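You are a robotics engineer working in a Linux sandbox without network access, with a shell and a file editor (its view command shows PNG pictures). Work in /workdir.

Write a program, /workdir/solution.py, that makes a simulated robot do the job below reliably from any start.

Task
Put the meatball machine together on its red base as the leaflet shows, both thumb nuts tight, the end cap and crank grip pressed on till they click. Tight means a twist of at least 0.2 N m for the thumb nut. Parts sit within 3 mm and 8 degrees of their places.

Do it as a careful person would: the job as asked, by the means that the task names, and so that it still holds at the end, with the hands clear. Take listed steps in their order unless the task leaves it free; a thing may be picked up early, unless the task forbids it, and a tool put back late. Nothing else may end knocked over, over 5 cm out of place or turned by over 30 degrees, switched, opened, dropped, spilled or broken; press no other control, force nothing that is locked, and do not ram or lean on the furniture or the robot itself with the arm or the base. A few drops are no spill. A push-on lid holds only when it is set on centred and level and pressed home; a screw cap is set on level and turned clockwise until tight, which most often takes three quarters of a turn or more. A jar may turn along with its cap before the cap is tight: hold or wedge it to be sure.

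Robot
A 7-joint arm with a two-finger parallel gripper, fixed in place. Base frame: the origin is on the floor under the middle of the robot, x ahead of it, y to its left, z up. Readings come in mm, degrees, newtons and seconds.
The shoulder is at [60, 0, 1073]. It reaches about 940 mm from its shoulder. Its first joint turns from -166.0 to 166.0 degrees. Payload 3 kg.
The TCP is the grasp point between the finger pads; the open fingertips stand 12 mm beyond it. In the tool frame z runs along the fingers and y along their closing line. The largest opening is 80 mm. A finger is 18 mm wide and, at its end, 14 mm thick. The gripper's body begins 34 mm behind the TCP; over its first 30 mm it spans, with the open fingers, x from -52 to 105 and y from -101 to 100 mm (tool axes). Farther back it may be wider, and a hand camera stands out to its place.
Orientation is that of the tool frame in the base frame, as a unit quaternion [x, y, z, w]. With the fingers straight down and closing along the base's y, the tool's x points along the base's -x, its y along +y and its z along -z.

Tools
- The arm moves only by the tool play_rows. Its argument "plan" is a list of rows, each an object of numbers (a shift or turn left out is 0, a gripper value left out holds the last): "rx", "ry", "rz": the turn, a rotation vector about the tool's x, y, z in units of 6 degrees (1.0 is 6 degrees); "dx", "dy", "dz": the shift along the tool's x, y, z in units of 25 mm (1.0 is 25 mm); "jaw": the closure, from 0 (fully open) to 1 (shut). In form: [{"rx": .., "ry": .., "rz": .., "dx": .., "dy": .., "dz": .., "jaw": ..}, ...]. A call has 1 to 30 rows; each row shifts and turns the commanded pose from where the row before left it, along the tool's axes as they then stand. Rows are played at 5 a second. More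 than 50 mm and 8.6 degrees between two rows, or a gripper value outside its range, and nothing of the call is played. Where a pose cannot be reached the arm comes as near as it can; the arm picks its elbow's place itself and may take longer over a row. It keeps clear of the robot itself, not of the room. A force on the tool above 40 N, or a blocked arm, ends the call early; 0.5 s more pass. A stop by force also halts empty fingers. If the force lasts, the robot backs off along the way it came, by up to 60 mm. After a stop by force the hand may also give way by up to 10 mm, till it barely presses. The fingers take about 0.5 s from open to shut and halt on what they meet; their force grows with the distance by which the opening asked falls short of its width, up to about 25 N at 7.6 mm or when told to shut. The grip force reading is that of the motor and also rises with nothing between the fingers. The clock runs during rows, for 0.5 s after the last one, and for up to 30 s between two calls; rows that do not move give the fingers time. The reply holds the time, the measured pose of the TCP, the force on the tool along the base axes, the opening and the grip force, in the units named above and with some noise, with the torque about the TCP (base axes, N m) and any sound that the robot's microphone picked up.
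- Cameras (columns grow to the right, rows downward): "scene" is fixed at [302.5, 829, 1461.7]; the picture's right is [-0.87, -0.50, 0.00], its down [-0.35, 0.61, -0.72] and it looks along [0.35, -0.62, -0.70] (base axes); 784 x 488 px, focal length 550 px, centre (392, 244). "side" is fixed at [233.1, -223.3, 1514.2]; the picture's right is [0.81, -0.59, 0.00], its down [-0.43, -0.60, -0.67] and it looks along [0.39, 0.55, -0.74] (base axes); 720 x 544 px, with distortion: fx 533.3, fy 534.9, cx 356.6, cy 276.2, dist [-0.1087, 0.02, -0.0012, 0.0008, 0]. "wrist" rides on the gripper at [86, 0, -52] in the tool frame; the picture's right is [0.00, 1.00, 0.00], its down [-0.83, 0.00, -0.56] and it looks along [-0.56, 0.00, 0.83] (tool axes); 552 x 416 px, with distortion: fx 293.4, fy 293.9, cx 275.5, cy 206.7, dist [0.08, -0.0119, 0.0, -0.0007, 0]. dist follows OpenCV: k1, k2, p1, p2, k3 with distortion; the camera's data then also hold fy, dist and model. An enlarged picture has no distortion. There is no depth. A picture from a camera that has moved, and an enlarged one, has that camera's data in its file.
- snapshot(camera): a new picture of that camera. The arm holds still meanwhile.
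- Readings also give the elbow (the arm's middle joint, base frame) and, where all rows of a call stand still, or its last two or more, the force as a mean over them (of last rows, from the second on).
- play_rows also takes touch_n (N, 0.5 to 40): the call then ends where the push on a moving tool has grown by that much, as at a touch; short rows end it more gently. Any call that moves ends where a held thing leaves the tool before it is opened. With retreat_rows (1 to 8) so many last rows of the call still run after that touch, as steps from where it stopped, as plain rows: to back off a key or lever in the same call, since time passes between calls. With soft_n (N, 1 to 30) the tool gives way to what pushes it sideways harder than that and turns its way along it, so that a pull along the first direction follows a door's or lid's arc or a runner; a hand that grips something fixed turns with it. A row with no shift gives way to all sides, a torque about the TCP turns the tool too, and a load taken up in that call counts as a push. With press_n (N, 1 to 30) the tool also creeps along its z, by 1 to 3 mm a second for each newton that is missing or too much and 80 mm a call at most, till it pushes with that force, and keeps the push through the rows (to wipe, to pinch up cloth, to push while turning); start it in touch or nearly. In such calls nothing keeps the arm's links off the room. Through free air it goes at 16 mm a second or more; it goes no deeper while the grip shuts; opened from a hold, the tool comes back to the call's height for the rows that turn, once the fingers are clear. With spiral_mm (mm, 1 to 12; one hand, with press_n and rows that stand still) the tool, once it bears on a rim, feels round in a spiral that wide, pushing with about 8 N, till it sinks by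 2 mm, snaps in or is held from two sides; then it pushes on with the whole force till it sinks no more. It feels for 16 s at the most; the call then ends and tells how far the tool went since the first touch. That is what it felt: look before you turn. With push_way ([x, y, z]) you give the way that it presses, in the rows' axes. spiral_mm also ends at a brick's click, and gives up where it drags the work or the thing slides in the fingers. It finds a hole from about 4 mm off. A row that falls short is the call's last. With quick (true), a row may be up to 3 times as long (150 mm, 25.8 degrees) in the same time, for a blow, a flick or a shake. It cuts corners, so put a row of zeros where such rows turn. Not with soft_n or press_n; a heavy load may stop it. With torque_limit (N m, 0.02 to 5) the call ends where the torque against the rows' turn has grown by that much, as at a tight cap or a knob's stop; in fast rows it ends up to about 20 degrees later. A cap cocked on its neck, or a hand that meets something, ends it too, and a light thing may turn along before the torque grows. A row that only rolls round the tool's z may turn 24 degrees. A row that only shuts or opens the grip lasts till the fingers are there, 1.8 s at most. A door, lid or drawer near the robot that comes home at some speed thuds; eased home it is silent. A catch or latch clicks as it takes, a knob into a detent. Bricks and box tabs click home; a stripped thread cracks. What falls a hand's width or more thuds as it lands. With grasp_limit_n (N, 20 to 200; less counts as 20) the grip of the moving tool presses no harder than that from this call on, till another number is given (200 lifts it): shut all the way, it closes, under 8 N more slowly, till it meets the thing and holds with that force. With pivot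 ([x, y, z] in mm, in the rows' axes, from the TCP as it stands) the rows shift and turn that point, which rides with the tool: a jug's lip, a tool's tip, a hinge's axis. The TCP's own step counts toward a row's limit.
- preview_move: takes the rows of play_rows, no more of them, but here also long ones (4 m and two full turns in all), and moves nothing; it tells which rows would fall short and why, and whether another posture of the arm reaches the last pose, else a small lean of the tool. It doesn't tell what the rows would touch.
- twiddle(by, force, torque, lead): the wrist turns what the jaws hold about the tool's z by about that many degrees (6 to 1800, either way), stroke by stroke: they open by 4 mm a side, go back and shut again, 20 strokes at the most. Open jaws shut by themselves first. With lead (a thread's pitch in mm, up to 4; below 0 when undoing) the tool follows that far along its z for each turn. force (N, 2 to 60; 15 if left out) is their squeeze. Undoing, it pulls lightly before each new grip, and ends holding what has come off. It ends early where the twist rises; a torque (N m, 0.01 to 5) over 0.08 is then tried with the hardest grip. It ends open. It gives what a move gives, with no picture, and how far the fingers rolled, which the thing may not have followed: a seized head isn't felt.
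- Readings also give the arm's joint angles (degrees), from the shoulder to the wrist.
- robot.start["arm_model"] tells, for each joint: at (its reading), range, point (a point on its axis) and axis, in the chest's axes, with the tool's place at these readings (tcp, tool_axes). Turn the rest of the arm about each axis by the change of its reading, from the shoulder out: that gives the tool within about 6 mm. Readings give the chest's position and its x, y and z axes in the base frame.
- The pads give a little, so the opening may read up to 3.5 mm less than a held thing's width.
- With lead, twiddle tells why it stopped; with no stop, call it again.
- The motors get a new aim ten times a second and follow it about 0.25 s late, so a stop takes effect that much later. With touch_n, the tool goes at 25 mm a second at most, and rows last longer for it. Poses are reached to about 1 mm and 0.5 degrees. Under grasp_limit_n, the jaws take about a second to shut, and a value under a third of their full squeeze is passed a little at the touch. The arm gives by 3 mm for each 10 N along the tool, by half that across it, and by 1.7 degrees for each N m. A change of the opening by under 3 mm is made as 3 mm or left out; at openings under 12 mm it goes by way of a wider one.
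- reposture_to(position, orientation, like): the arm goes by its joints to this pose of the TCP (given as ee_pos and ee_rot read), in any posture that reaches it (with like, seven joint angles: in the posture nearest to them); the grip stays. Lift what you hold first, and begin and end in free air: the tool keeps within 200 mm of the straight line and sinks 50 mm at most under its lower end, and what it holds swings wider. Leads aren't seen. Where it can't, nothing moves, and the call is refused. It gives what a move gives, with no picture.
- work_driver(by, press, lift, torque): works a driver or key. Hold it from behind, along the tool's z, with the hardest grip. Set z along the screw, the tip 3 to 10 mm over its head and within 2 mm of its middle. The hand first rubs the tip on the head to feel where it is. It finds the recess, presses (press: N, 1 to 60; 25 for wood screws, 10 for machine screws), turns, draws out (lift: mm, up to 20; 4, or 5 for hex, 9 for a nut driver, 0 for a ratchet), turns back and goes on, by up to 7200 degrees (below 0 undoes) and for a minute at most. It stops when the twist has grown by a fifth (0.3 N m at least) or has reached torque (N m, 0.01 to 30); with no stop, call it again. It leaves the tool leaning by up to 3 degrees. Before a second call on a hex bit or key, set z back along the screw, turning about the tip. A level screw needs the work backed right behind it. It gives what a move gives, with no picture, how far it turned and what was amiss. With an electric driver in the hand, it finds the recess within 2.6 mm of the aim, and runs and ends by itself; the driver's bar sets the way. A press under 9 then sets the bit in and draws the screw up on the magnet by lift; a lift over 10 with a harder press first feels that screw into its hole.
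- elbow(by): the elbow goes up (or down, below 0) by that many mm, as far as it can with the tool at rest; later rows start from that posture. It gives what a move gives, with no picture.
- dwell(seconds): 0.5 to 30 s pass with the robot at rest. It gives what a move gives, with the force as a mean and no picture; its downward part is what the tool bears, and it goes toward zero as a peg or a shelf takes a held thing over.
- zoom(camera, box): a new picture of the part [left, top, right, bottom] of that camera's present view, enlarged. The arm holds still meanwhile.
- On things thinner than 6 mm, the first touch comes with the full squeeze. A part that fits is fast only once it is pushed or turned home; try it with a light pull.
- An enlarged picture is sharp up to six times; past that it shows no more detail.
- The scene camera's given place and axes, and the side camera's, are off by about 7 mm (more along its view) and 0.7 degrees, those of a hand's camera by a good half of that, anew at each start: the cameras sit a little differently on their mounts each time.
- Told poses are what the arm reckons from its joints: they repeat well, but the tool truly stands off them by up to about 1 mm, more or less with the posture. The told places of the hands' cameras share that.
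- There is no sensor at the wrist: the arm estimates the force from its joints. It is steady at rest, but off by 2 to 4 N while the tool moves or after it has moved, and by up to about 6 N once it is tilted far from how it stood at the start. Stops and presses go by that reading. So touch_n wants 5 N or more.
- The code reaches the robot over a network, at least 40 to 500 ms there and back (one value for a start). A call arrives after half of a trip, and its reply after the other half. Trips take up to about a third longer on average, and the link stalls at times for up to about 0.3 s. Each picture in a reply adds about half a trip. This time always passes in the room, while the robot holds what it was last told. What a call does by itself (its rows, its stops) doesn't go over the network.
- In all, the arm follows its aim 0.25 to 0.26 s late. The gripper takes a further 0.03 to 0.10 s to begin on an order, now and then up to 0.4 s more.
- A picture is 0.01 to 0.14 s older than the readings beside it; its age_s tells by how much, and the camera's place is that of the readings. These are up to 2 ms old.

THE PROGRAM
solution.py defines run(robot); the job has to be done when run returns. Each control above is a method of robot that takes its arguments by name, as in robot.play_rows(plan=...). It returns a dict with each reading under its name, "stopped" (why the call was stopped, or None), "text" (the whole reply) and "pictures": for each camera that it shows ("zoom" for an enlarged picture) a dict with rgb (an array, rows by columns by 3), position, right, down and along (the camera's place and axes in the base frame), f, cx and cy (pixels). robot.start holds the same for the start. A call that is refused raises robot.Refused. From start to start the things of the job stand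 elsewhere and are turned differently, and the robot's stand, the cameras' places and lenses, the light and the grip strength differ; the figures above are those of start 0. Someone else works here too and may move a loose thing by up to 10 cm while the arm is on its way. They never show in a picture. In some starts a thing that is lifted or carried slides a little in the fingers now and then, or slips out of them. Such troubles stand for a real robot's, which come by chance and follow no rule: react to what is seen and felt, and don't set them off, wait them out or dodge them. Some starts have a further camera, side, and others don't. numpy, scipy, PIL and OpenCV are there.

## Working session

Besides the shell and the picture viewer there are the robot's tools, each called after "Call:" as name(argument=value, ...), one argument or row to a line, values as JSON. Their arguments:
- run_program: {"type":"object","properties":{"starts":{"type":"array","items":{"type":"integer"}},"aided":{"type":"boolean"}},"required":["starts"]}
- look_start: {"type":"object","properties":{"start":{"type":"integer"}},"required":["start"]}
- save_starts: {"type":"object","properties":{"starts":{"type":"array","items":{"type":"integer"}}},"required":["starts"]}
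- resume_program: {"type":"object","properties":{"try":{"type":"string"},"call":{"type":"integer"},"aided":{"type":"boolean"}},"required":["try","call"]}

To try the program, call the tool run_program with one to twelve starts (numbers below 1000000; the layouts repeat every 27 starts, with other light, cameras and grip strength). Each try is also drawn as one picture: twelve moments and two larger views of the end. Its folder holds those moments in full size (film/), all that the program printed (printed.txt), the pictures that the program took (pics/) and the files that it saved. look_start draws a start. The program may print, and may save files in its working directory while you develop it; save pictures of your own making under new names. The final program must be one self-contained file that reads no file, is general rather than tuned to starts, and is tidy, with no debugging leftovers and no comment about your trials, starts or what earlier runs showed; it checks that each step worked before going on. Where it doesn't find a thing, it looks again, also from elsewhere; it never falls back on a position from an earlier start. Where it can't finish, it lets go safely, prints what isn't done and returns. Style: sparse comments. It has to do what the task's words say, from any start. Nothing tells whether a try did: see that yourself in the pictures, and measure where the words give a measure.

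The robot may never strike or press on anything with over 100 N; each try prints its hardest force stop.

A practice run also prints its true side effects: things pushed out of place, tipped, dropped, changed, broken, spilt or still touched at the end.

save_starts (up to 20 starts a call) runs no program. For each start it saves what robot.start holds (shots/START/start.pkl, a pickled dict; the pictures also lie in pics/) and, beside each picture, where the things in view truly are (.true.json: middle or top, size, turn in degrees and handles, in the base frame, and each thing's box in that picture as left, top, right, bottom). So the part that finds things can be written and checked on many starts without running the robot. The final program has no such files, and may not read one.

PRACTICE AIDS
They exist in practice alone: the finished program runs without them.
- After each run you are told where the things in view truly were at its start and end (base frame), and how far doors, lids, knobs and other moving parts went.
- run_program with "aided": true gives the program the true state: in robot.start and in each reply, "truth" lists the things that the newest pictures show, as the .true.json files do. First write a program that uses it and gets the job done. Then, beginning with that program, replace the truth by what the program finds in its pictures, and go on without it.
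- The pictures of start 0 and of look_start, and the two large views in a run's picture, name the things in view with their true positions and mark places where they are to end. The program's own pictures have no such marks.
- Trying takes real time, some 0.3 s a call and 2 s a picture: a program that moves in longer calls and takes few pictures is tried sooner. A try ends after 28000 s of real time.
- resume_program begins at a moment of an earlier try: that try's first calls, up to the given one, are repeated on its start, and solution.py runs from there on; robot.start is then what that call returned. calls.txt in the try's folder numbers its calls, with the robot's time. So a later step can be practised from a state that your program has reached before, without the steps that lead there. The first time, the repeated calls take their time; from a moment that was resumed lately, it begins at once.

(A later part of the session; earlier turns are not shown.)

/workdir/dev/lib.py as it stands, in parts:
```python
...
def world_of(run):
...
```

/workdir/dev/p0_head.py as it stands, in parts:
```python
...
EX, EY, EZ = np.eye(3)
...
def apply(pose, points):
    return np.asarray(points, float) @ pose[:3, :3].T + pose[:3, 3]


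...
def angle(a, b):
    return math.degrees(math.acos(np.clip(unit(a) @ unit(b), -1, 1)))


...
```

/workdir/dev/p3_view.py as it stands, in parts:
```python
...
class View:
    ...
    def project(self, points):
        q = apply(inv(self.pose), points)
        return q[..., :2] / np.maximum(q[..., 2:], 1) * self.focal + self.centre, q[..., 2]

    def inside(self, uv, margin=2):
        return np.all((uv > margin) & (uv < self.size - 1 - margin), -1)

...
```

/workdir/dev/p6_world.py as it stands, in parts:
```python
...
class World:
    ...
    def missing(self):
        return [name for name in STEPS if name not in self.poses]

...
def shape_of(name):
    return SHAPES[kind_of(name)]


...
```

```bash
cd /workdir/dev; cat p2_parts.py; cat lib.py
```

```text
# ---------------------------------------------------------------- the kit
# The base's frame: origin under its middle, x toward the right post, y away from the label.

POST, PIN = 66, 65
BOARD_HEIGHT = 750
DOWN = frame(np.diag([-1.0, 1, -1]))


def rod(radius, bottom, top, at=(0, 0)):
    return Lathe([(0, bottom), (radius, bottom), (radius, top), (0, top)], at)


def tube(inner, outer, bottom, top, at=(0, 0)):
    return Lathe([(inner, bottom), (outer, bottom), (outer, top), (inner, top)], at)


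def plate(half_width, middle, end):
    def hole(radius, x):
        r = radius + 1
        return Lathe([(0, -1), (r, -1), (r, 0), (radius, 1), (radius, 7), (r, 8), (r, 9), (0, 9)], (x, 0))
    return Shape([Block((-80, -half_width, 0), (80, half_width, 8))],
                 [hole(middle, 0), hole(end, POST), hole(end, -POST)])


BASE = Shape([Block((-90, -55, 0), (90, 55, 13.5)),
              Lathe([(27, 13), (31.5, 13), (31.5, 16.5), (28.5, 16.5), (27, 15)]),
              *(Lathe([(0, 13), (9, 13), (9, 71.6), (6, 71.6), (6, 167), (5, 168), (3, 168), (3, 187.5), (2, 189),
                       (0, 189)], (x, 0)) for x in (POST, -POST))])
BOARD = Shape([Block((-360, -195, -10), (360, 125, 0))])
RED_DRAWINGS = np.array([(-161, 197), (-83, 198), (2, 197), (82, 153), (-79, 107), (82, 108), (162, 112), (31, 85),
                         (82, 69), (162, 48), (82, 23), (-160, 18), (-89, 15), (-18, 12)])
HOLDERS = Shape([tube(20.5, 24.5, 0, 18, (-230, -145)), tube(20.5, 24.5, 0, 30, (-230, -35)),
                 rod(15, 0, 8, (-310, -145)), rod(5, 0, 10, (160, -60)),
                 Block((166, 15, 0), (174, 55, 8)), Block((216, 15, 0), (224, 55, 8)),
                 *(Block((x - 4, y - w, 0), (x + 4, y + w, 12))
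                   for x in (-45, 45) for y, w in ((-107, 27), (-173, 14)))])

SHAPES = {
    'catch cup': Shape([Lathe([(0, 0), (24.8, 0), (28, 34), (26.9, 34), (23.9, 2), (0, 2)])]),
    'carrier plate': plate(27, 20.6, 6.45),
    'nozzle': Shape([Lathe([(9.4, 0), (12.6, 0), (20, 10.5), (20, 16), (28, 16), (28, 32), (25.9, 32), (24.5, 30.5),
                            (24.5, 20.4), (16.9, 20.4), (16.9, 16)])]),
    'die plate': Shape([tube(18.5, 23.9, 0, 4), Lathe([(3.6, 0), (8, 0), (8, 18), (5, 18), (3.6, 16.6)]),
                        *(Block(lo, hi) for a, b in ((7, 20), (-20, -7))
                          for lo, hi in (((a, -3, 0), (b, 3, 3.9)), ((-3, a, 0), (3, b, 3.9))))]),
    'barrel': Shape([Lathe([(21.4, 0), (23, 0), (23.9, 1.7), (23.9, 50.3), (23, 52), (21.4, 52), (20.6, 51),
                            (20.6, 1)])]),
    'feed spindle': Shape([Lathe([(0, 0), (1.4, 0), (3, 4), (3, 9.2), (6, 9.2), (6, 99), (2.9, 99), (2.9, 119),
                                  (2.1, 120), (0, 120)]),
                           Block((-3.9, -3.9, 99), (3.9, 3.9, 109)), Flight(19.6, 12.7, 17, 2.25, 3.2)]),
    'hopper': Shape([Lathe([(25.4, 0), (27.5, 0), (27.5, 11), (47, 24), (47, 31), (43.9, 31), (43.9, 24.7),
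                            (20.6, 10.4), (20.6, 8.5), (24.6, 8.5), (24.6, 1)])]),
    'bridge bar': plate(14, 9, 3.45),
    'bearing bush': Shape([Lathe([(6.4, 0), (8.7, 0), (8.7, 7), (12, 7), (12, 24), (7, 24), (6.4, 23.2)])]),
    'thumb nut': Shape([Lathe([(3.2, 0), (8, 0), (8, 4), (12.3, 4), (12.3, 14), (3.2, 14)])]),
    'crank': Shape([Block((-10.8, -10.8, 0), (10.8, 10.8, 10)), Block((10, -7.6, 0.1), (73.6, 7.6, 8.3)),
                    Lathe([(0, 8), (3.9, 8), (3.9, 33), (3, 34.2), (0, 34.2)], (PIN, 0))],
                   [Block((-4.7, -4.7, -0.2), (4.7, 4.7, 10.2))]),
    'end cap': Shape([Lathe([(4.3, 0), (9, 0), (9, 13), (6, 16), (0, 16), (0, 11), (3, 11), (3, 1.3)])]),
    'crank grip': Shape([Lathe([(5.4, 0), (10, 0), (10, 26), (11.4, 32), (10.5, 39), (6.1, 42), (0, 42), (0, 25),
                                (4, 25), (4, 1.4)], smooth=(2, 3))]),
}
SQUARE = Shape([rod(2.9, 99, 119), Block((-3.9, -3.9, 99), (3.9, 3.9, 109))])
ROUND = ('catch cup', 'nozzle', 'barrel', 'hopper', 'bearing bush', 'thumb nut', 'end cap', 'crank grip')
PLATES = ('carrier plate', 'bridge bar')
FLAT = ('crank', *PLATES)
SWINGING = ('crank', 'crank grip')
REVERSIBLE = ('barrel', *PLATES)
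# Where the board has a holder for a part.
HOMES = {'carrier plate': (0, -107, 11.5), 'bridge bar': (0, -173, 11.5), 'feed spindle': (-230, -35, 0)}
COLOURS = {'die plate': 'brass', 'bearing bush': 'brass', 'end cap': 'red', 'bridge bar': 'red',
           'thumb nut': 'black', 'crank grip': 'black'}
# Tilts, and rolls about the part's own axis, in which it is looked for: the usual ones, then the others.
RESTS = {
    'hopper': (((0, 8), (0,)), ((16, 24, 32, 150, 160, 170, 180), (0,))),
    'die plate': (((0, 14), (0, 30, 60)), ((28, 42, 90, 140, 155, 170), (0, 30, 60))),
    'nozzle': (((0, 12), (0,)), ((24, 36, 48, 60, 75, 90, 110, 165, 180), (0,))),
    'barrel': (((0, 12), (0,)), ((24, 78, 90, 102), (0,))),
    'catch cup': (((0, 12), (0,)), ((24, 36, 72, 84, 96, 165, 180), (0,))),
    'bearing bush': (((0,), (0,)), ((25, 70, 90, 110, 155, 180), (0,))),
    'thumb nut': (((0,), (0,)), ((25, 60, 90, 155, 180), (0,))),
    'end cap': (((0, 90), (0,)), ((25, 60, 120, 155, 180), (0,))),
    'crank grip': (((0, 86), (0,)), ((20, 68, 104, 180), (0,))),
    'crank': (((0,), (0,)), ((-20, -10, 0, 10, 20), (0, 90, 180, 270))),
    'feed spindle': (((0, 90, 100), (0, 90, 180, 270)), ((15, 80, 110), (0, 90, 180, 270))),
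    'carrier plate': (((0,), (0,)), ((0, 10), (-20, 0, 20, 90))),
    'bridge bar': (((0,), (0,)), ((0, 10), (-20, 0, 20, 90))),
}
# Tilts in which a part can be laid aside, where there is another than upright.
STANCES = {'catch cup': (0, 85), 'nozzle': (0, 67), 'barrel': (0, 90), 'feed spindle': (101,), 'bearing bush': (0, 90),
           'thumb nut': (0, 90), 'end cap': (0, 90), 'crank grip': (0, 87)}

# Where the pads can bear on a part: its width there, and the strip's range in x and z, in a frame whose y crosses it.
Strip = collections.namedtuple('Strip', 'width x z cost at tilts', defaults=(0, np.eye(4), range(-170, 181, 10)))


def endwise(length, radius):
    return Strip(length, (0, 0), (-radius, radius), 4, shift(0, 0, length / 2) @ turn(EX, 90), (0,))


STRIPS = {
    'catch cup': [Strip(55.5, (0, 0), (18, 34)), Strip(4, (0, 0), (20, 34), 3, shift(0, 26.3, 0)), endwise(34, 24)],
    'carrier plate': [Strip(8.5, (0, 0), (0, 8), 0, shift(0, 22.75, 0), range(-40, 41, 10)),
                      Strip(54, (-60, 60), (0, 8), 0, tilts=range(-40, 41, 10))],
    'nozzle': [Strip(56, (0, 0), (16, 32)), Strip(5.4, (0, 0), (21, 32), 3, shift(0, 25.3, 0))],
    'die plate': [Strip(16, (0, 0), (5, 18)), Strip(47.8, (0, 0), (0, 4))],
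    'barrel': [Strip(47.8, (0, 0), (10, 51)), Strip(5.6, (0, 0), (36, 51), 3, shift(0, 21.1, 0)), endwise(52, 23)],
    'feed spindle': [Strip(12, (0, 0), (56, 99)), Strip(6, (0, 0), (111, 119), 3), Strip(39.2, (0, 0), (20, 42), 5),
                     *(Strip(width, (0, 0), (-3, 3), 7, shift(0, 0, 32) @ turn(EX, skew))
                       for width, skew in ((47, 22), (47, -22), (51, 45), (51, -45)))],
    'hopper': [Strip(4, (0, 0), (24.5, 31), 0, shift(0, 45, 0))],
    'bridge bar': [Strip(28, (-60, 60), (0, 8), tilts=range(-40, 41, 10))],
    'bearing bush': [Strip(24, (0, 0), (7, 24)), endwise(24, 8)],
    'thumb nut': [Strip(24.6, (0, 0), (4, 14)), endwise(14, 8)],
    'crank': [*(Strip(width, x, z, 0, turn(EZ, yaw), range(-60, 61, 10))
                for yaw, sign in ((0, 1), (180, -1))
                for width, x, z in ((15, sorted((20 * sign, 50 * sign)), (0, 8)), (21.6, (-7, 8), (0, 10)))),
              *(Strip(7.8, (0, 0), (16, 33), 4, shift(PIN, 0, 0) @ turn(EZ, yaw), range(-100, 101, 20))
                for yaw in range(0, 360, 45))],
    'end cap': [Strip(18, (0, 0), (0, 13)), endwise(16, 6)],
    'crank grip': [Strip(20, (0, 0), (2, 26)), Strip(22.4, (0, 0), (29, 39)), endwise(42, 6)],
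}
BALANCE = {'feed spindle': (0, 0, 48), 'crank': (28, 0, 6)}

# The leaflet's steps: each part's seat on the base, the heights at which it begins to fit onto other parts,
# and how far above its seat it stands before it is screwed or pressed home.
Step = collections.namedtuple('Step', 'seat gates proud', defaults=(0,))
STEPS = {
    'catch cup': Step((0, 0, 15.4), {'base': 17}),
    'carrier plate': Step((0, 0, 71.6), {'base': 189}),
    'nozzle': Step((0, 0, 63.7), {'carrier plate': 79.6}),
    'die plate': Step((0, 0, 84), {'nozzle': 95.6}),
    'barrel': Step((0, 0, 88.3), {'nozzle': 95.6}),
    'feed spindle': Step((0, 0, 93.3), {'barrel': 135}),
    'hopper': Step((0, 0, 131.8), {'barrel': 140}),
    'bridge bar': Step((0, 0, 167.3), {'feed spindle': 206, 'base': 189}),
    'bearing bush': Step((0, 0, 169), {'feed spindle': 213.3, 'bridge bar': 175.3}),
    'thumb nut 1': Step((POST, 0, 175.7), {'base': 189}, 6.2),
    'thumb nut 2': Step((-POST, 0, 175.7), {'base': 189}, 6.2),
    'crank': Step((0, 0, 193.3), {'feed spindle': 213.3}),
    'end cap': Step((0, 0, 203.5), {'feed spindle': 213.3}, 2),
    'crank grip': Step((PIN, 0, 200.5), {'crank': 227.5}, 3),
}

import pickle,glob,sys,time,json,os
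for f in sorted(glob.glob('/workdir/dev/p[0-9]*.py')): exec(compile(open(f).read(),f,'exec'))
sys.path.insert(0,'/workdir/dev'); from mont import mont
np.set_printoptions(precision=2,suppress=True,linewidth=170)
def draw(v,items,step=1.5,col=(0,255,0)):
    S=2; im=cv2.resize(v.rgb,None,fx=S,fy=S,interpolation=cv2.INTER_CUBIC)
    for sh,T in items:
        for u in v.outline(sh,T,step)[1]: cv2.circle(im,tuple(np.round((u*S+.5)*4).astype(int).tolist()),4,col,-1,cv2.LINE_AA,2)
    return cv2.resize(im,None,fx=1/S,fy=1/S,interpolation=cv2.INTER_AREA)
def truth(s):
    T={}
    for f in glob.glob(f'/workdir/shots/{s}/pics/*.true.json'):
        for t in json.load(open(f))['things']: T[(t['name'],tuple(t['centre']))]=t
    return list(T.values())
def true_base(s):
    c=[t for t in truth(s) if t['name']=='carrier plate'][0]
    return shift(c['centre'][0],c['centre'][1],750)@turn(EZ,c['yaw'])@shift(0,107,0)
def mkview(d,mount):
    T=d['told']
    v=View(dict(rgb=d['rgb'],right=T[:3,0],down=T[:3,1],along=T[:3,2],position=T[:3,3],f=d['focal'][0],fy=d['focal'][1],cx=d['centre'][0],cy=d['centre'][1]),mount)
    v.blockers=[(fingers(round(d['width'])),d['tool'])]; v.tag=d['tag']; v.tool=d['tool']
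    return v
def survey(s):
    D=pickle.load(open(glob.glob(f'/workdir/runs/00[67]_start{s}/survey.pkl')[0],'rb'))
    m=Mount(); return D['base'],[mkview(d,m) for d in D['views']],m
def ringfit(shape,sets,slack=.5):
    """per lathe vertex: dr,dz"""
    R=[]
    for V,T in sets:
        for v in V:
            rows=v.evidence([(shape,T)],2.5)
            if len(rows)<5: continue
            st=descend(rows,rows[:,3:6],np.full(3,8.0),np.zeros(3),np.zeros(3),[.7,.5,.5])
            rows[:,7:11]-=(rows[:,3:6]@st)[:,None]
            rows[:,:3]=apply(inv(T),rows[:,:3]); rows[:,3:6]=rows[:,3:6]@T[:3,:3]; R.append(rows)
    R=np.concatenate(R)
    for so in (*shape.solids,*shape.holes):
        if isinstance(so,Lathe):
            d=R[:,:2]-so.at[:2]; r=np.hypot(*d.T)
            for r0,z0 in so.outline:
                k=(abs(r-r0)<.01)&(abs(R[:,2]-z0)<.01)
                if k.sum()<20: continue
                J=np.c_[np.sum(d[k]/r[k,None]*R[k,3:5],1),R[k,5]]
                st=descend(R[k],J,np.full(2,1.),np.zeros(2),np.zeros(2),np.geomspace(1.2,slack*.7,20))
                print(f'  at {so.at[0]:.0f} r {r0:.1f} z {z0:.1f} -> {r0+st[0]:.2f} {z0+st[1]:.2f} n {k.sum()} agree {agreement(R[k],J@st,slack).max(1).mean():.2f}')
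        elif isinstance(so,Block):
            for z0 in (so.lo[2],so.hi[2]):
                k=(abs(R[:,2]-z0)<.01)&np.all((R[:,:2]>so.lo[:2]-.01)&(R[:,:2]<so.hi[:2]+.01),1)&np.any((abs(R[:,:2]-so.lo[:2])<.01)|(abs(R[:,:2]-so.hi[:2])<.01),1)
                if k.sum()<20: continue
                J=np.c_[(abs(R[k,0]-so.lo[0])<.01)*R[k,3],(abs(R[k,0]-so.hi[0])<.01)*R[k,3],(abs(R[k,1]-so.lo[1])<.01)*R[k,4],(abs(R[k,1]-so.hi[1])<.01)*R[k,4],R[k,5]]
                st=descend(R[k],J,np.full(5,1.),np.zeros(5),np.zeros(5),np.geomspace(1.2,slack*.7,20))
                print('  block',so.lo,so.hi,'z',z0,'->',np.r_[so.lo[0],so.hi[0],so.lo[1],so.hi[1],z0]+st,k.sum(),f'{agreement(R[k],J@st,slack).max(1).mean():.2f}')
def calibrated(s):
    b0,V,m=survey(s); P,m.fix=pickle.load(open(f'/tmp/cal{s}.pkl','rb')); return V,P
def loadv(run,n):
    m=pickle.load(open(f'/workdir/runs/{run}/v{n:03d}.pkl','rb')); mt=Mount(); mt.fix=m['fix']
    m['rgb']=cv2.imdecode(m['png'],1); v=mkview(m,mt)
    w=World(m.get('board',m['base'])); w.base=m['base']; w.poses=dict(m['poses']); w.fitted=list(m['fitted'])
    if m['held']: v.blockers.append((shape_of(m['held'][0]),m['tool']@m['held'][1]))
    return v,w,m
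def mkjob(run,n):
    """a Job as it stood at picture n"""
    import re
    v,w,m=loadv(run,n); S=pickle.load(open(sorted(glob.glob(f'/workdir/runs/{run}/state*.pkl'))[0],'rb')); w.leaflet=S['clutter']; w.cloth=S.get('cloth',w.cloth)
    class R: start=S['start']
    job=Job(R); arm=job.arm; arm.world=w; arm.held=m['held']; arm.mount.fix=m['fix']
    arm.reading={**S['start'],'joint angles':m['q'],'width':m['width'],'ee_pos':m['tool'][:3,3],'ee_rot':Rotation.from_matrix(m['tool'][:3,:3]).as_quat()}; arm.aim=arm.pose
    return job,v,m
def vat(run,call):
    import re
    return [int(m[2]) for l in open(f'/workdir/runs/{run}/log.txt') if (m:=re.match(r'\[(\d+) .*picture v(\d+)',l)) and int(m[1])<=call][-1]
def shots_of(run,mount):
    """the views of a run without the wrapper: {last call: View}"""
    from PIL import Image
    S=pickle.load(open(f'/workdir/shots/{run.split("start")[1]}/start.pkl','rb'))
    cam=inv(pose_of(S))@View(S['pictures']['wrist'],Mount()).told
    groups=[]
    for f in sorted(glob.glob(f'/workdir/runs/{run}/pics/*_zoom.json')):
        n=int(os.path.basename(f).split('_')[0]); d=json.load(open(f)); d['rgb']=np.array(Image.open(f[:-4]+'png').convert('RGB'))
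        if groups and np.linalg.norm(np.subtract(groups[-1][1][0]['position'],d['position']))<0.7 and np.linalg.norm(np.subtract(groups[-1][1][0]['along'],d['along']))<0.005: groups[-1][0]=n; groups[-1][1].append(d)
        else: groups.append([n,[d]])
    out={}
    for n,g in groups:
        v=View(g[0] if len(g)==1 else stitch(g),mount); v.tool=v.told@inv(cam); v.blockers=[(fingers(80),v.tool)]; out[n]=v
    return S,out
def world_of(run):
    f=f'/tmp/world_{run}.pkl'; m=Mount(); S,V=shots_of(run,m); L=list(V.values()); wide,close=L[:6],L[6:10]
    if not os.path.exists(f):
        lm=lambda b:[(BASE,b)]+[(SHAPES[k],b@shift(HOMES[k])) for k in PLATES]
        b=find_base(wide); b=fit(lm(b),wide,(0.3,0.3,2,6,6,1),play=2,fine=1)@b; b=calibrate(lm(b),wide+close,m)[0]
        w=World(b); seek(w,STEPS,wide,cells_over(b,(-450,-270),(450,210))); pickle.dump((b,w.poses,m.fix),open(f,'wb'))
    b,poses,m.fix=pickle.load(open(f,'rb')); w=World(b); w.poses=poses
    w.cloth,w.leaflet=cloth_points(b,wide),leaflet_points(b,wide)
    return w,Kinematics(S),V
```

```bash
cd /workdir/dev; cat p4c_search.py; cat p4b_fit.py
```

```text
# ---------------------------------------------------------------- finding loose parts

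def has_colour(rgb, colour):
    red, brass, blue = tints(rgb)
    if colour == 'red':
        return red > 0.6
    if colour == 'brass':
        return (brass > 0.25) & (red < 0.6)
    plain = (red < 0.3) & (brass < 0.3) & (blue < 0.3)
    return plain & (rgb.max(-1) < 95) if colour == 'black' else plain


def colour_share(shape, pose, views, colour, blockers):
    shares = [np.ones(1, bool)]
    for view in views:
        eye, points = view.pose[:3, 3], shape.skin()[::len(shape.skin()) // 120 + 1]
        points = points[np.sum(shape.normals(points) * unit(apply(inv(pose), eye) - points), 1) > 0.4]
        points = apply(pose, points)
        for other, where in ((shape, pose), *blockers, *view.blockers):
            points = points[~other.hides(apply(inv(where), points), apply(inv(where), eye))]
        uv = view.project(points)[0]
        u, v = np.round(uv[view.inside(uv)]).astype(int).T
        shares.append(has_colour(view.rgb[v, u], colour))
    return np.concatenate(shares).mean()


def quality(kind, pose, views, blockers):
    """How well the pictures bear out that a part is there; about 0.6 when it is, under 0.35 when it isn't."""
    shape = SHAPES[kind]
    share, length = support([(shape, pose)], views, blockers)
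    tint = colour_share(shape, pose, views, COLOURS.get(kind, 'plain'), blockers)
    return share * min(1, tint / (0.15 if kind == 'barrel' else 0.4)) * length / (length + 0.3 * shape.reach)


def in_view(kind, pose, views, blockers):
    """Whether enough of a part's outline would be in the pictures to judge by."""
    return support([(SHAPES[kind], pose)], views, blockers)[1] > 7 * SHAPES[kind].reach


def polish(kind, start, views, blockers, spread=(8, 8, 8, 2, 2, 2)):
    """Fits a part. Returns the quality and the pose."""
    pose = fit([(SHAPES[kind], start)], views, spread, blockers) @ start
    return quality(kind, pose, views, blockers), pose


def twins(kind):
    """Turns after which a part looks much the same from afar."""
    turns = [turn(EX, 180)] * (kind not in REVERSIBLE) + [turn(axis, 12) for axis in (EX, EY, -EX, -EY)]
    if kind in ROUND and SHAPES[kind].reach < 22:
        turns += [turn(EZ, 137.5 * k) @ turn(EY, math.degrees(math.acos(1 - k / 20))) for k in range(1, 40)]
    rolls = {'feed spindle': range(45, 360, 45), 'die plate': (30, 60)}.get(kind, ())
    return turns + [turn(EZ, roll) for roll in rolls]


def best_twin(kind, best, views, blockers, lead):
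    """The best of a fit and the fits of its twins, which have to beat it by a lead."""
    first, middle = best, SHAPES[kind].middle
    for twin in twins(kind) if best[0] > 0.2 else ():
        other = polish(kind, first[1] @ about(middle, twin), views, blockers, (12, 12, 12, 2, 2, 2))
        best = other if other[0] > max(best[0], first[0] + lead) else best
    return best if best is first else best_twin(kind, best, views, blockers, 0.02)


def levelled(kind, best, views, blockers):
    """A part that stands nearly level is taken to be level, unless the pictures speak against it."""
    worth, pose = best
    if angle(pose[:3, 2], EZ) > 10 or kind == 'feed spindle':
        return best
    level = about(apply(pose, SHAPES[kind].middle), swing(pose[:3, 2], EZ)) @ pose
    level = polish(kind, level, views, blockers, (0.02, 0.02, 2, 1.5, 1.5, 1.5))
    return level if level[0] > worth - 0.025 else best


class Chart:
    """A view's edges by direction, blurred, and without those of the things that are known."""
    BINS, GRID, PAD = 12, 1.5, 90

    def __init__(self, view, distance):
        self.view = view
        self.scale = min(1, distance / view.focal[0] / self.GRID)
        gx, gy = view.slopes
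        a, b = np.sum(gx * gx - gy * gy, 2), np.sum(2 * gx * gy, 2)
        power = np.hypot(a, b) + 1e-12
        clear = view.clearness(np.sqrt(power)) / power ** 2
        spread = cv2.getStructuringElement(cv2.MORPH_ELLIPSE, (2 * round(0.7 / self.scale) + 1,) * 2)
        maps = []
        for double in np.arange(self.BINS) * 2 * np.pi / self.BINS:
            along = np.maximum(a * math.cos(double) + b * math.sin(double), 0) ** 2 * clear
            maps.append(cv2.GaussianBlur(self.shrunk(cv2.dilate(along, spread)), (0, 0), 0.7))
        maps = np.array(maps)
        maps = np.maximum(maps - 0.7 * cv2.GaussianBlur(maps.mean(0), (0, 0), 4), 0)
        self.maps = np.pad((maps * 255).astype(np.uint8), ((0, 0), (self.PAD,) * 2, (self.PAD,) * 2))
        self.open = np.pad(1 - cv2.resize(view.masked(), maps.shape[:0:-1], interpolation=cv2.INTER_NEAREST), self.PAD)
        self.maps *= self.open
        self.coloured = self.maps

    def shrunk(self, image):
        return cv2.resize(image, None, fx=self.scale, fy=self.scale, interpolation=cv2.INTER_AREA)

    def favour(self, colour):
        """Weighs the edges by whether that colour lies next to them."""
        mask = has_colour(self.view.rgb, colour).astype(np.float32)
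        if colour == 'plain':
            mask += 0.5 * (tints(self.view.rgb)[2] >= 0.3)
        mask = cv2.dilate(self.shrunk(mask), np.ones((5, 5), np.uint8))
        self.coloured = (self.maps * np.pad(mask, self.PAD)).astype(np.uint8)

    def pixels(self, points):
        return (self.view.project(points)[0] + 0.5) * self.scale - 0.5 + self.PAD

    def bins(self, along):
        return np.round(np.arctan2(along[..., 0], -along[..., 1]) / np.pi * self.BINS).astype(int) % self.BINS

    def cover(self, shape, pose, image):
        points = apply(pose, shape.skin())
        points = points[self.view.project(points)[1] > 10]
        if len(points):
            size = 2 * math.ceil(1.5 * self.scale * self.view.focal[0] / self.view.project(points)[1].min()) + 1
            u, v = np.clip(np.round(self.pixels(points)).astype(int), 0, np.array(image.shape[::-1]) - 1).T
            mask = np.zeros_like(image)
            mask[v, u] = 1
            image[cv2.dilate(mask, np.ones((size, size), np.uint8)) > 0] = 0

    def explain(self, shape, pose, solid=True):
        """Takes a thing's edges out, and dims what else its picture covers."""
        if solid:
            bare = np.ones_like(self.open)
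            self.cover(shape, pose, bare)
            self.maps[:, bare == 0] = self.maps[:, bare == 0] * 0.6
        _, uv, normals = self.view.outline(shape, pose, 1.5)
        for (u, v), k in zip(np.round(uv * self.scale).astype(int) + self.PAD, self.bins(normals[:, ::-1] * (1, -1))):
            self.maps[np.arange(k - 2, k + 3) % self.BINS, v - 2:v + 3, u - 2:u + 3] = 0

    def holds(self, places):
        middle = places.mean(0)
        u, v = np.round(self.pixels(middle)).astype(int)
        return (self.view.inside(self.view.project(middle)[0], 5 / self.scale) and self.open[v, u]
                and self.patch(places)[2].max() < 2 * self.PAD)

    def patch(self, places):
        uv = np.round(self.pixels(places)).astype(int)
        return uv, uv.min(0), np.ptp(uv, axis=0) + 1

    def busy(self, places):
        _, (u, v), (w, h) = self.patch(places)
        return np.count_nonzero(self.coloured[:, v:v + h, u:u + w].max(0) > 90)

    def scores(self, shape, rests, places):
        """For each way of resting and each place, how much of the shape's outline is there."""
        middle = places.mean(0)
        eyes = unit(self.view.pose[:3, 3] - middle) @ rests[:, :3, :3]
        sketch = np.array([shape.sketch(eye) for eye in eyes]) @ rests[:, None, :3, :3].transpose(0, 1, 3, 2)
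        points = sketch[:, 0] + rests[:, None, :3, 3] + middle
        at = self.pixels(points)
        bins = self.bins(self.pixels(points + 0.1 * sketch[:, 1]) - at)
        uv, corner, size = self.patch(places)
        windows = np.lib.stride_tricks.sliding_window_view(self.coloured, size[::-1], (1, 2))
        at = np.clip(np.round(at - self.pixels(middle) + corner).astype(int), 0, np.array(windows.shape[2:0:-1]) - 1)
        sums = np.array([windows[k, p[:, 1], p[:, 0]].sum(0, dtype=np.uint16).ravel() for k, p in zip(bins, at)])
        return sums[:, (uv - corner) @ (1, size[0])] * np.float32(1 / 255 / at.shape[1])


@functools.cache
def rests_of(kind, usual):
    """Ways in which a part may lie, as poses with its middle over the origin and its lowest point at zero."""
    shape, (tilts, rolls) = SHAPES[kind], RESTS[kind][not usual]
    rests = []
    for tilt, roll in itertools.product(tilts, rolls):
        if tilt == 0 and roll and kind not in FLAT:
            continue
        count = shape.reach * (math.sin(math.radians(tilt)) if kind in ROUND else 1)
        for yaw in np.linspace(0, 360, max(1, round(count)), endpoint=False):
            pose = turn(EZ, yaw) @ turn(EY, tilt) @ turn(EX if kind in FLAT else EZ, roll) @ shift(-shape.middle)
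            rests.append(shift(0, 0, -apply(pose, shape.skin())[:, 2].min()) @ pose)
    return np.array(rests)


def candidates(kind, rests, charts, cells, count):
    """The likeliest poses of a part in some cells, each given as the places in it."""
    found = []
    for chart in charts:
        chart.favour(COLOURS.get(kind, 'plain'))
    for places in cells:
        middle = places.mean(0)
        seeing = [c for c in charts if c.holds(places)]
        seeing = sorted(seeing, key=lambda c: np.linalg.norm(c.view.pose[:3, 3] - middle))[:4]
        if sum(c.busy(places) > 15 for c in seeing) < max(2, len(seeing) - 1):
            continue
        for stance in np.unique(np.round(rests[:, 2, 2])):
            some = rests[np.round(rests[:, 2, 2]) == stance]
            score = sum(c.scores(SHAPES[kind], some, places) for c in seeing) / (len(seeing) + 0.3)
            rest, place = np.unravel_index(score.argmax(), score.shape)
            found.append((score[rest, place], shift(places[place]) @ some[rest]))
    return sorted(found, key=lambda f: -f[0])[:count]


def seek(world, names, views, cells):
    """Looks for parts, the plainest to see first, and enters those that are found in the world."""
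    middle = np.mean([c[0] for c in cells], 0)
    charts = [Chart(v, min(np.linalg.norm(v.pose[:3, 3] - middle), 1.2 * (v.pose[2, 3] - middle[2]))) for v in views]
    for chart in charts:
        chart.explain(BOARD, world.board, False)
        for shape, pose in world.things():
            chart.explain(shape, pose, shape is not HOLDERS)

    def possible(kind, pose):
        return world.has_room_for(SHAPES[kind], pose) and in_view(kind, pose, views, world.things())

    for usual, count, enough in ((True, 5, 0.45), (False, 8, 0.4), (False, 16, 0.33)):
        for name in sorted(names, key=lambda n: list(RESTS).index(kind_of(n))):
            if name in world.poses:
                continue
            kind, things = kind_of(name), world.things()
            rests = rests_of(kind, True) if usual else np.concatenate([rests_of(kind, True), rests_of(kind, False)])
            starts = [pose for _, pose in candidates(kind, rests, charts, cells, count)]
            starts += [world.board @ shift(HOMES[kind]) @ turn(EZ, roll) for roll in RESTS[kind][0][1] if kind in HOMES]
            if world.fitted and name == world.due():
                starts.append(shift(STEPS[name].proud * EZ) @ world.seat(name))
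            tried = [levelled(kind, polish(kind, pose, views, things), views, things) for pose in starts]
            tried = [t for t in tried if possible(kind, t[1])]
            if tried:
                best = polish(kind, max(tried, key=lambda t: t[0])[1], views, things)
                worth, pose = levelled(kind, best_twin(kind, best, views, things, 0.005), views, things)
                if worth > enough and possible(kind, pose):
                    upturned = kind in REVERSIBLE and pose[2, 2] < -0.2
                    world.poses[name] = pose @ about(SHAPES[kind].middle, turn(EX, 180 * upturned))
                    for chart in charts:
                        chart.explain(SHAPES[kind], pose, True)


def cells_over(ground, lo, hi, heights=range(-10, 15, 4), size=60):
    block = lattice(*[np.arange(0, size, 2.5)] * 2, heights)
    return [apply(ground, block + at) for at in lattice(*(np.arange(a, b, size) for a, b in zip(lo, hi)), [0])]


def agreement(rows, moved, slack):
    """How well each edge point agrees with each of its matches, once it has moved so far along its way."""
    return rows[:, 11:15] / (1 + ((rows[:, 7:11] - moved[..., None]) / slack) ** 2) ** 2


def descend(rows, jac, prior, state, step, slacks):
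    """Robust least squares for a step in the state, with the matches chosen anew in each round."""
    for slack in slacks:
        agree = agreement(rows, jac @ step, slack)
        pick = np.arange(len(rows)), agree.argmax(1)
        weight = agree[pick] * rows[:, 6] / (0.3 + 2 * slack ** 2)
        step = np.linalg.solve(np.diag(prior) + jac.T @ (jac * weight[:, None]),
                               jac.T @ (weight * rows[:, 7:11][pick]) - prior * state)
    return step


def sweep(rows, ways, spread, slack):
    """The shift within twice the spread with which most edges agree."""
    rows, ways = (a[::len(rows) // 500 + 1].astype(np.float32) for a in (rows, ways))
    counts = np.minimum(2 * np.array(spread) // slack, 7).astype(int)
    shifts = lattice(*(np.arange(-n, n + 1) * 2 * s / max(n, 1) for n, s in zip(counts, spread)))
    score = agreement(rows, shifts.astype(np.float32) @ ways.T, slack).max(2) @ rows[:, 6]
    return shifts[np.argmax(score * (1 - 0.02 * np.sum((shifts / spread) ** 2, 1)))]


def fit(items, views, spread, blockers=(), axes=None, play=0.5, fine=0.35):
    """The move that lays the edges of some shapes, as one body, on those in the pictures.

    spread is the expected error, in degrees about and mm along the axes; each view may be off by play mm."""
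    axes = items[0][1] @ shift(items[0][0].middle) if axes is None else axes
    prior = 1 / np.r_[np.radians(spread[:3]), spread[3:], [play] * (3 * len(views))] ** 2
    state, move = np.zeros(len(prior)), np.eye(4)
    coarse = max(1.0, 0.35 * max(spread[3:]))
    passes = ((2.5 * max(1.5, *spread[3:]), coarse, 0.7 * coarse), (2.5 * coarse, coarse, 1.5 * fine),
              (5 * fine, 2 * fine, fine))
    for number, (reach, first, last) in enumerate(passes):
        found = [view.evidence([(shape, shift(off) @ move @ pose) for shape, pose in items], reach, blockers)
                 for view, off in zip(views, state[6:].reshape(-1, 3))]
        rows = np.concatenate(found)
        if len(rows) < 5:
            break
        ways, owner = rows[:, 3:6], np.repeat(np.eye(len(views)), [len(f) for f in found], 0)
        jac = np.c_[np.cross(rows[:, :3] - apply(move, axes[:3, 3]), ways) @ axes[:3, :3], ways @ axes[:3, :3],
                    (owner[:, :, None] * ways[:, None]).reshape(len(rows), -1)]
        step = np.zeros(len(prior))
        if number == 0:
            step[3:6] = sweep(rows, jac[:, 3:6], spread[3:], coarse)
        state += descend(rows, jac, prior, state, step, np.geomspace(first, last, 8))
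        move = axes @ shift(state[3:6]) @ spin(state[:3]) @ inv(axes)
    return move


def calibrate(items, views, mount):
    """Fits the poses of some shapes together with the camera's seat on the hand."""
    poses = [pose for _, pose in items]
    first_view = 6 + 6 * len(items)
    prior = 1 / np.r_[[0.01] * 3, [5] * 3, ([0.1] * 3 + [30] * 3) * len(items), [0.35] * (3 * len(views))] ** 2
    state = np.zeros(len(prior))
    for number, slack in enumerate((2, 1, 0.6, 0.4)):
        found, jacs = [], []
        for i, view in enumerate(views):
            off = shift(state[first_view + 3 * i:][:3])
            placed = [(shape, off @ pose) for (shape, _), pose in zip(items, poses)]
            move = np.eye(4)
            if number == 0:
                axes = frame(view.pose[:3, :3], poses[0][:3, 3])
                move = fit(placed, [view], (0.5, 0.5, 1, 5, 5, 2), axes=axes, fine=0.6)
            for k, (shape, pose) in enumerate(placed):
                rows = view.evidence([(shape, move @ pose)], 2.5 * slack, placed[:k] + placed[k + 1:])
                points, ways = rows[:, :3], rows[:, 3:6]
                if number == 0:
                    rows[:, 11:15] = agreement(rows, np.zeros(1), 0.7)
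                    rows[:, 7:11] += np.sum(ways * (points - apply(inv(move), points)), 1, keepdims=True)
                seen, jac = ways @ view.pose[:3, :3], np.zeros((len(rows), len(prior)))
                jac[:, :6] = -np.c_[np.cross(apply(inv(view.pose), points), seen), seen]
                jac[:, 6 + 6 * k:12 + 6 * k] = np.c_[np.cross(points - pose[:3, 3], ways), ways]
                jac[:, first_view + 3 * i:first_view + 3 * i + 3] = ways
                found.append(rows)
                jacs.append(jac)
        step = descend(np.concatenate(found), np.concatenate(jacs), prior, state, 0 * state,
                       np.geomspace(10 if number == 0 else slack, 0.6 * slack, 8))
        state += step
        mount.fix = mount.fix @ shift(step[3:6]) @ spin(step[:3])
        poses = [shift(d[3:]) @ about(pose[:3, 3], spin(d[:3])) @ pose
                 for pose, d in zip(poses, step[6:first_view].reshape(-1, 6))]
    return poses


def support(items, views, blockers=(), slack=1.0):
    """How much of some shapes' outline the pictures show: as a share, and the length in view in mm."""
    shown = length = 0
    for view in views:
        rows = view.evidence(items, 2 * slack, blockers)
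        if len(rows) > 3:
            step = descend(rows, rows[:, 3:6], np.full(3, 4.0), np.zeros(3), np.zeros(3), [slack] * 3)
            shown += agreement(rows, rows[:, 3:6] @ step, slack).max(1) @ rows[:, 6]
            length += rows[:, 6].sum()
    return shown / max(length, 1), length
```

```bash
cd /workdir/dev; cat > /tmp/a1.py <<'E'
exec(open('/workdir/dev/lib.py').read())
t=time.time()
w,K,V=world_of('030_start19')
print(time.time()-t, list(V))
print({n:(apply(p,shape_of(n).middle).round(0), round(angle(p[:3,2],EZ))) for n,p in w.poses.items()})
print(w.missing())
P=np.array([563,616,773.])
ims=[]
for n,v in V.items():
    uv,d=v.project(P[None])
    if v.inside(uv)[0] and d[0]>50:
        r=int(v.focal[0]*90/d[0]); x,y=uv[0].astype(int)
        im=v.rgb[max(0,y-r):y+r,max(0,x-r):x+r]
        im=cv2.resize(im,(320,320)); cv2.putText(im,str(n),(5,20),0,.7,(0,255,0),2); ims.append(im)
print(len(ims))
from PIL import Image
ims=ims[:16]
while len(ims)%4: ims.append(np.zeros_like(ims[0]))
Image.fromarray(np.vstack([np.hstack(ims[i:i+4]) for i in range(0,len(ims),4)])).save('/tmp/m.png')
E
python3 /tmp/a1.py
```

```text
99.5665168762207 [6, 12, 15, 17, 20, 23, 28, 34, 40, 45, 52, 58, 64, 67, 73, 78, 84, 91, 97, 99, 105, 109, 111, 119, 125, 127, 133, 136, 140, 146, 150, 153, 159, 163, 166, 172, 176, 179, 185, 190, 193, 199, 204, 210, 215, 220, 225, 229, 235, 240, 245, 250, 254, 260, 265, 270, 275, 279, 285, 290, 295, 300, 304, 310, 315, 320, 325, 329, 335, 340, 345, 350, 354, 360, 365, 370, 375, 379, 385, 390, 395, 400, 404, 410, 415, 420, 425, 429, 435, 440, 445, 450, 454, 460, 465, 470, 475, 479, 485, 490, 495, 500, 503, 510, 513, 515, 520, 525, 528]
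{'hopper': (array([695., 448., 767.]), 0), 'die plate': (array([405., 512., 749.]), 0), 'nozzle': (array([532., 452., 766.]), 0), 'barrel': (array([718., 228., 777.]), 0), 'bearing bush': (array([462.,  59., 761.]), 0), 'thumb nut 1': (array([725., 140., 757.]), 0), 'thumb nut 2': (array([704., -45., 756.]), 0), 'end cap': (array([571., -91., 756.]), 0), 'crank grip': (array([540., -20., 760.]), 88), 'crank': (array([688.,  26., 768.]), 7), 'carrier plate': (array([519., 210., 766.]), 0), 'bridge bar': (array([453., 209., 765.]), 0), 'catch cup': (array([481., 359., 766.]), 0), 'feed spindle': (array([564., 615., 773.]), 70)}
[]
75
```

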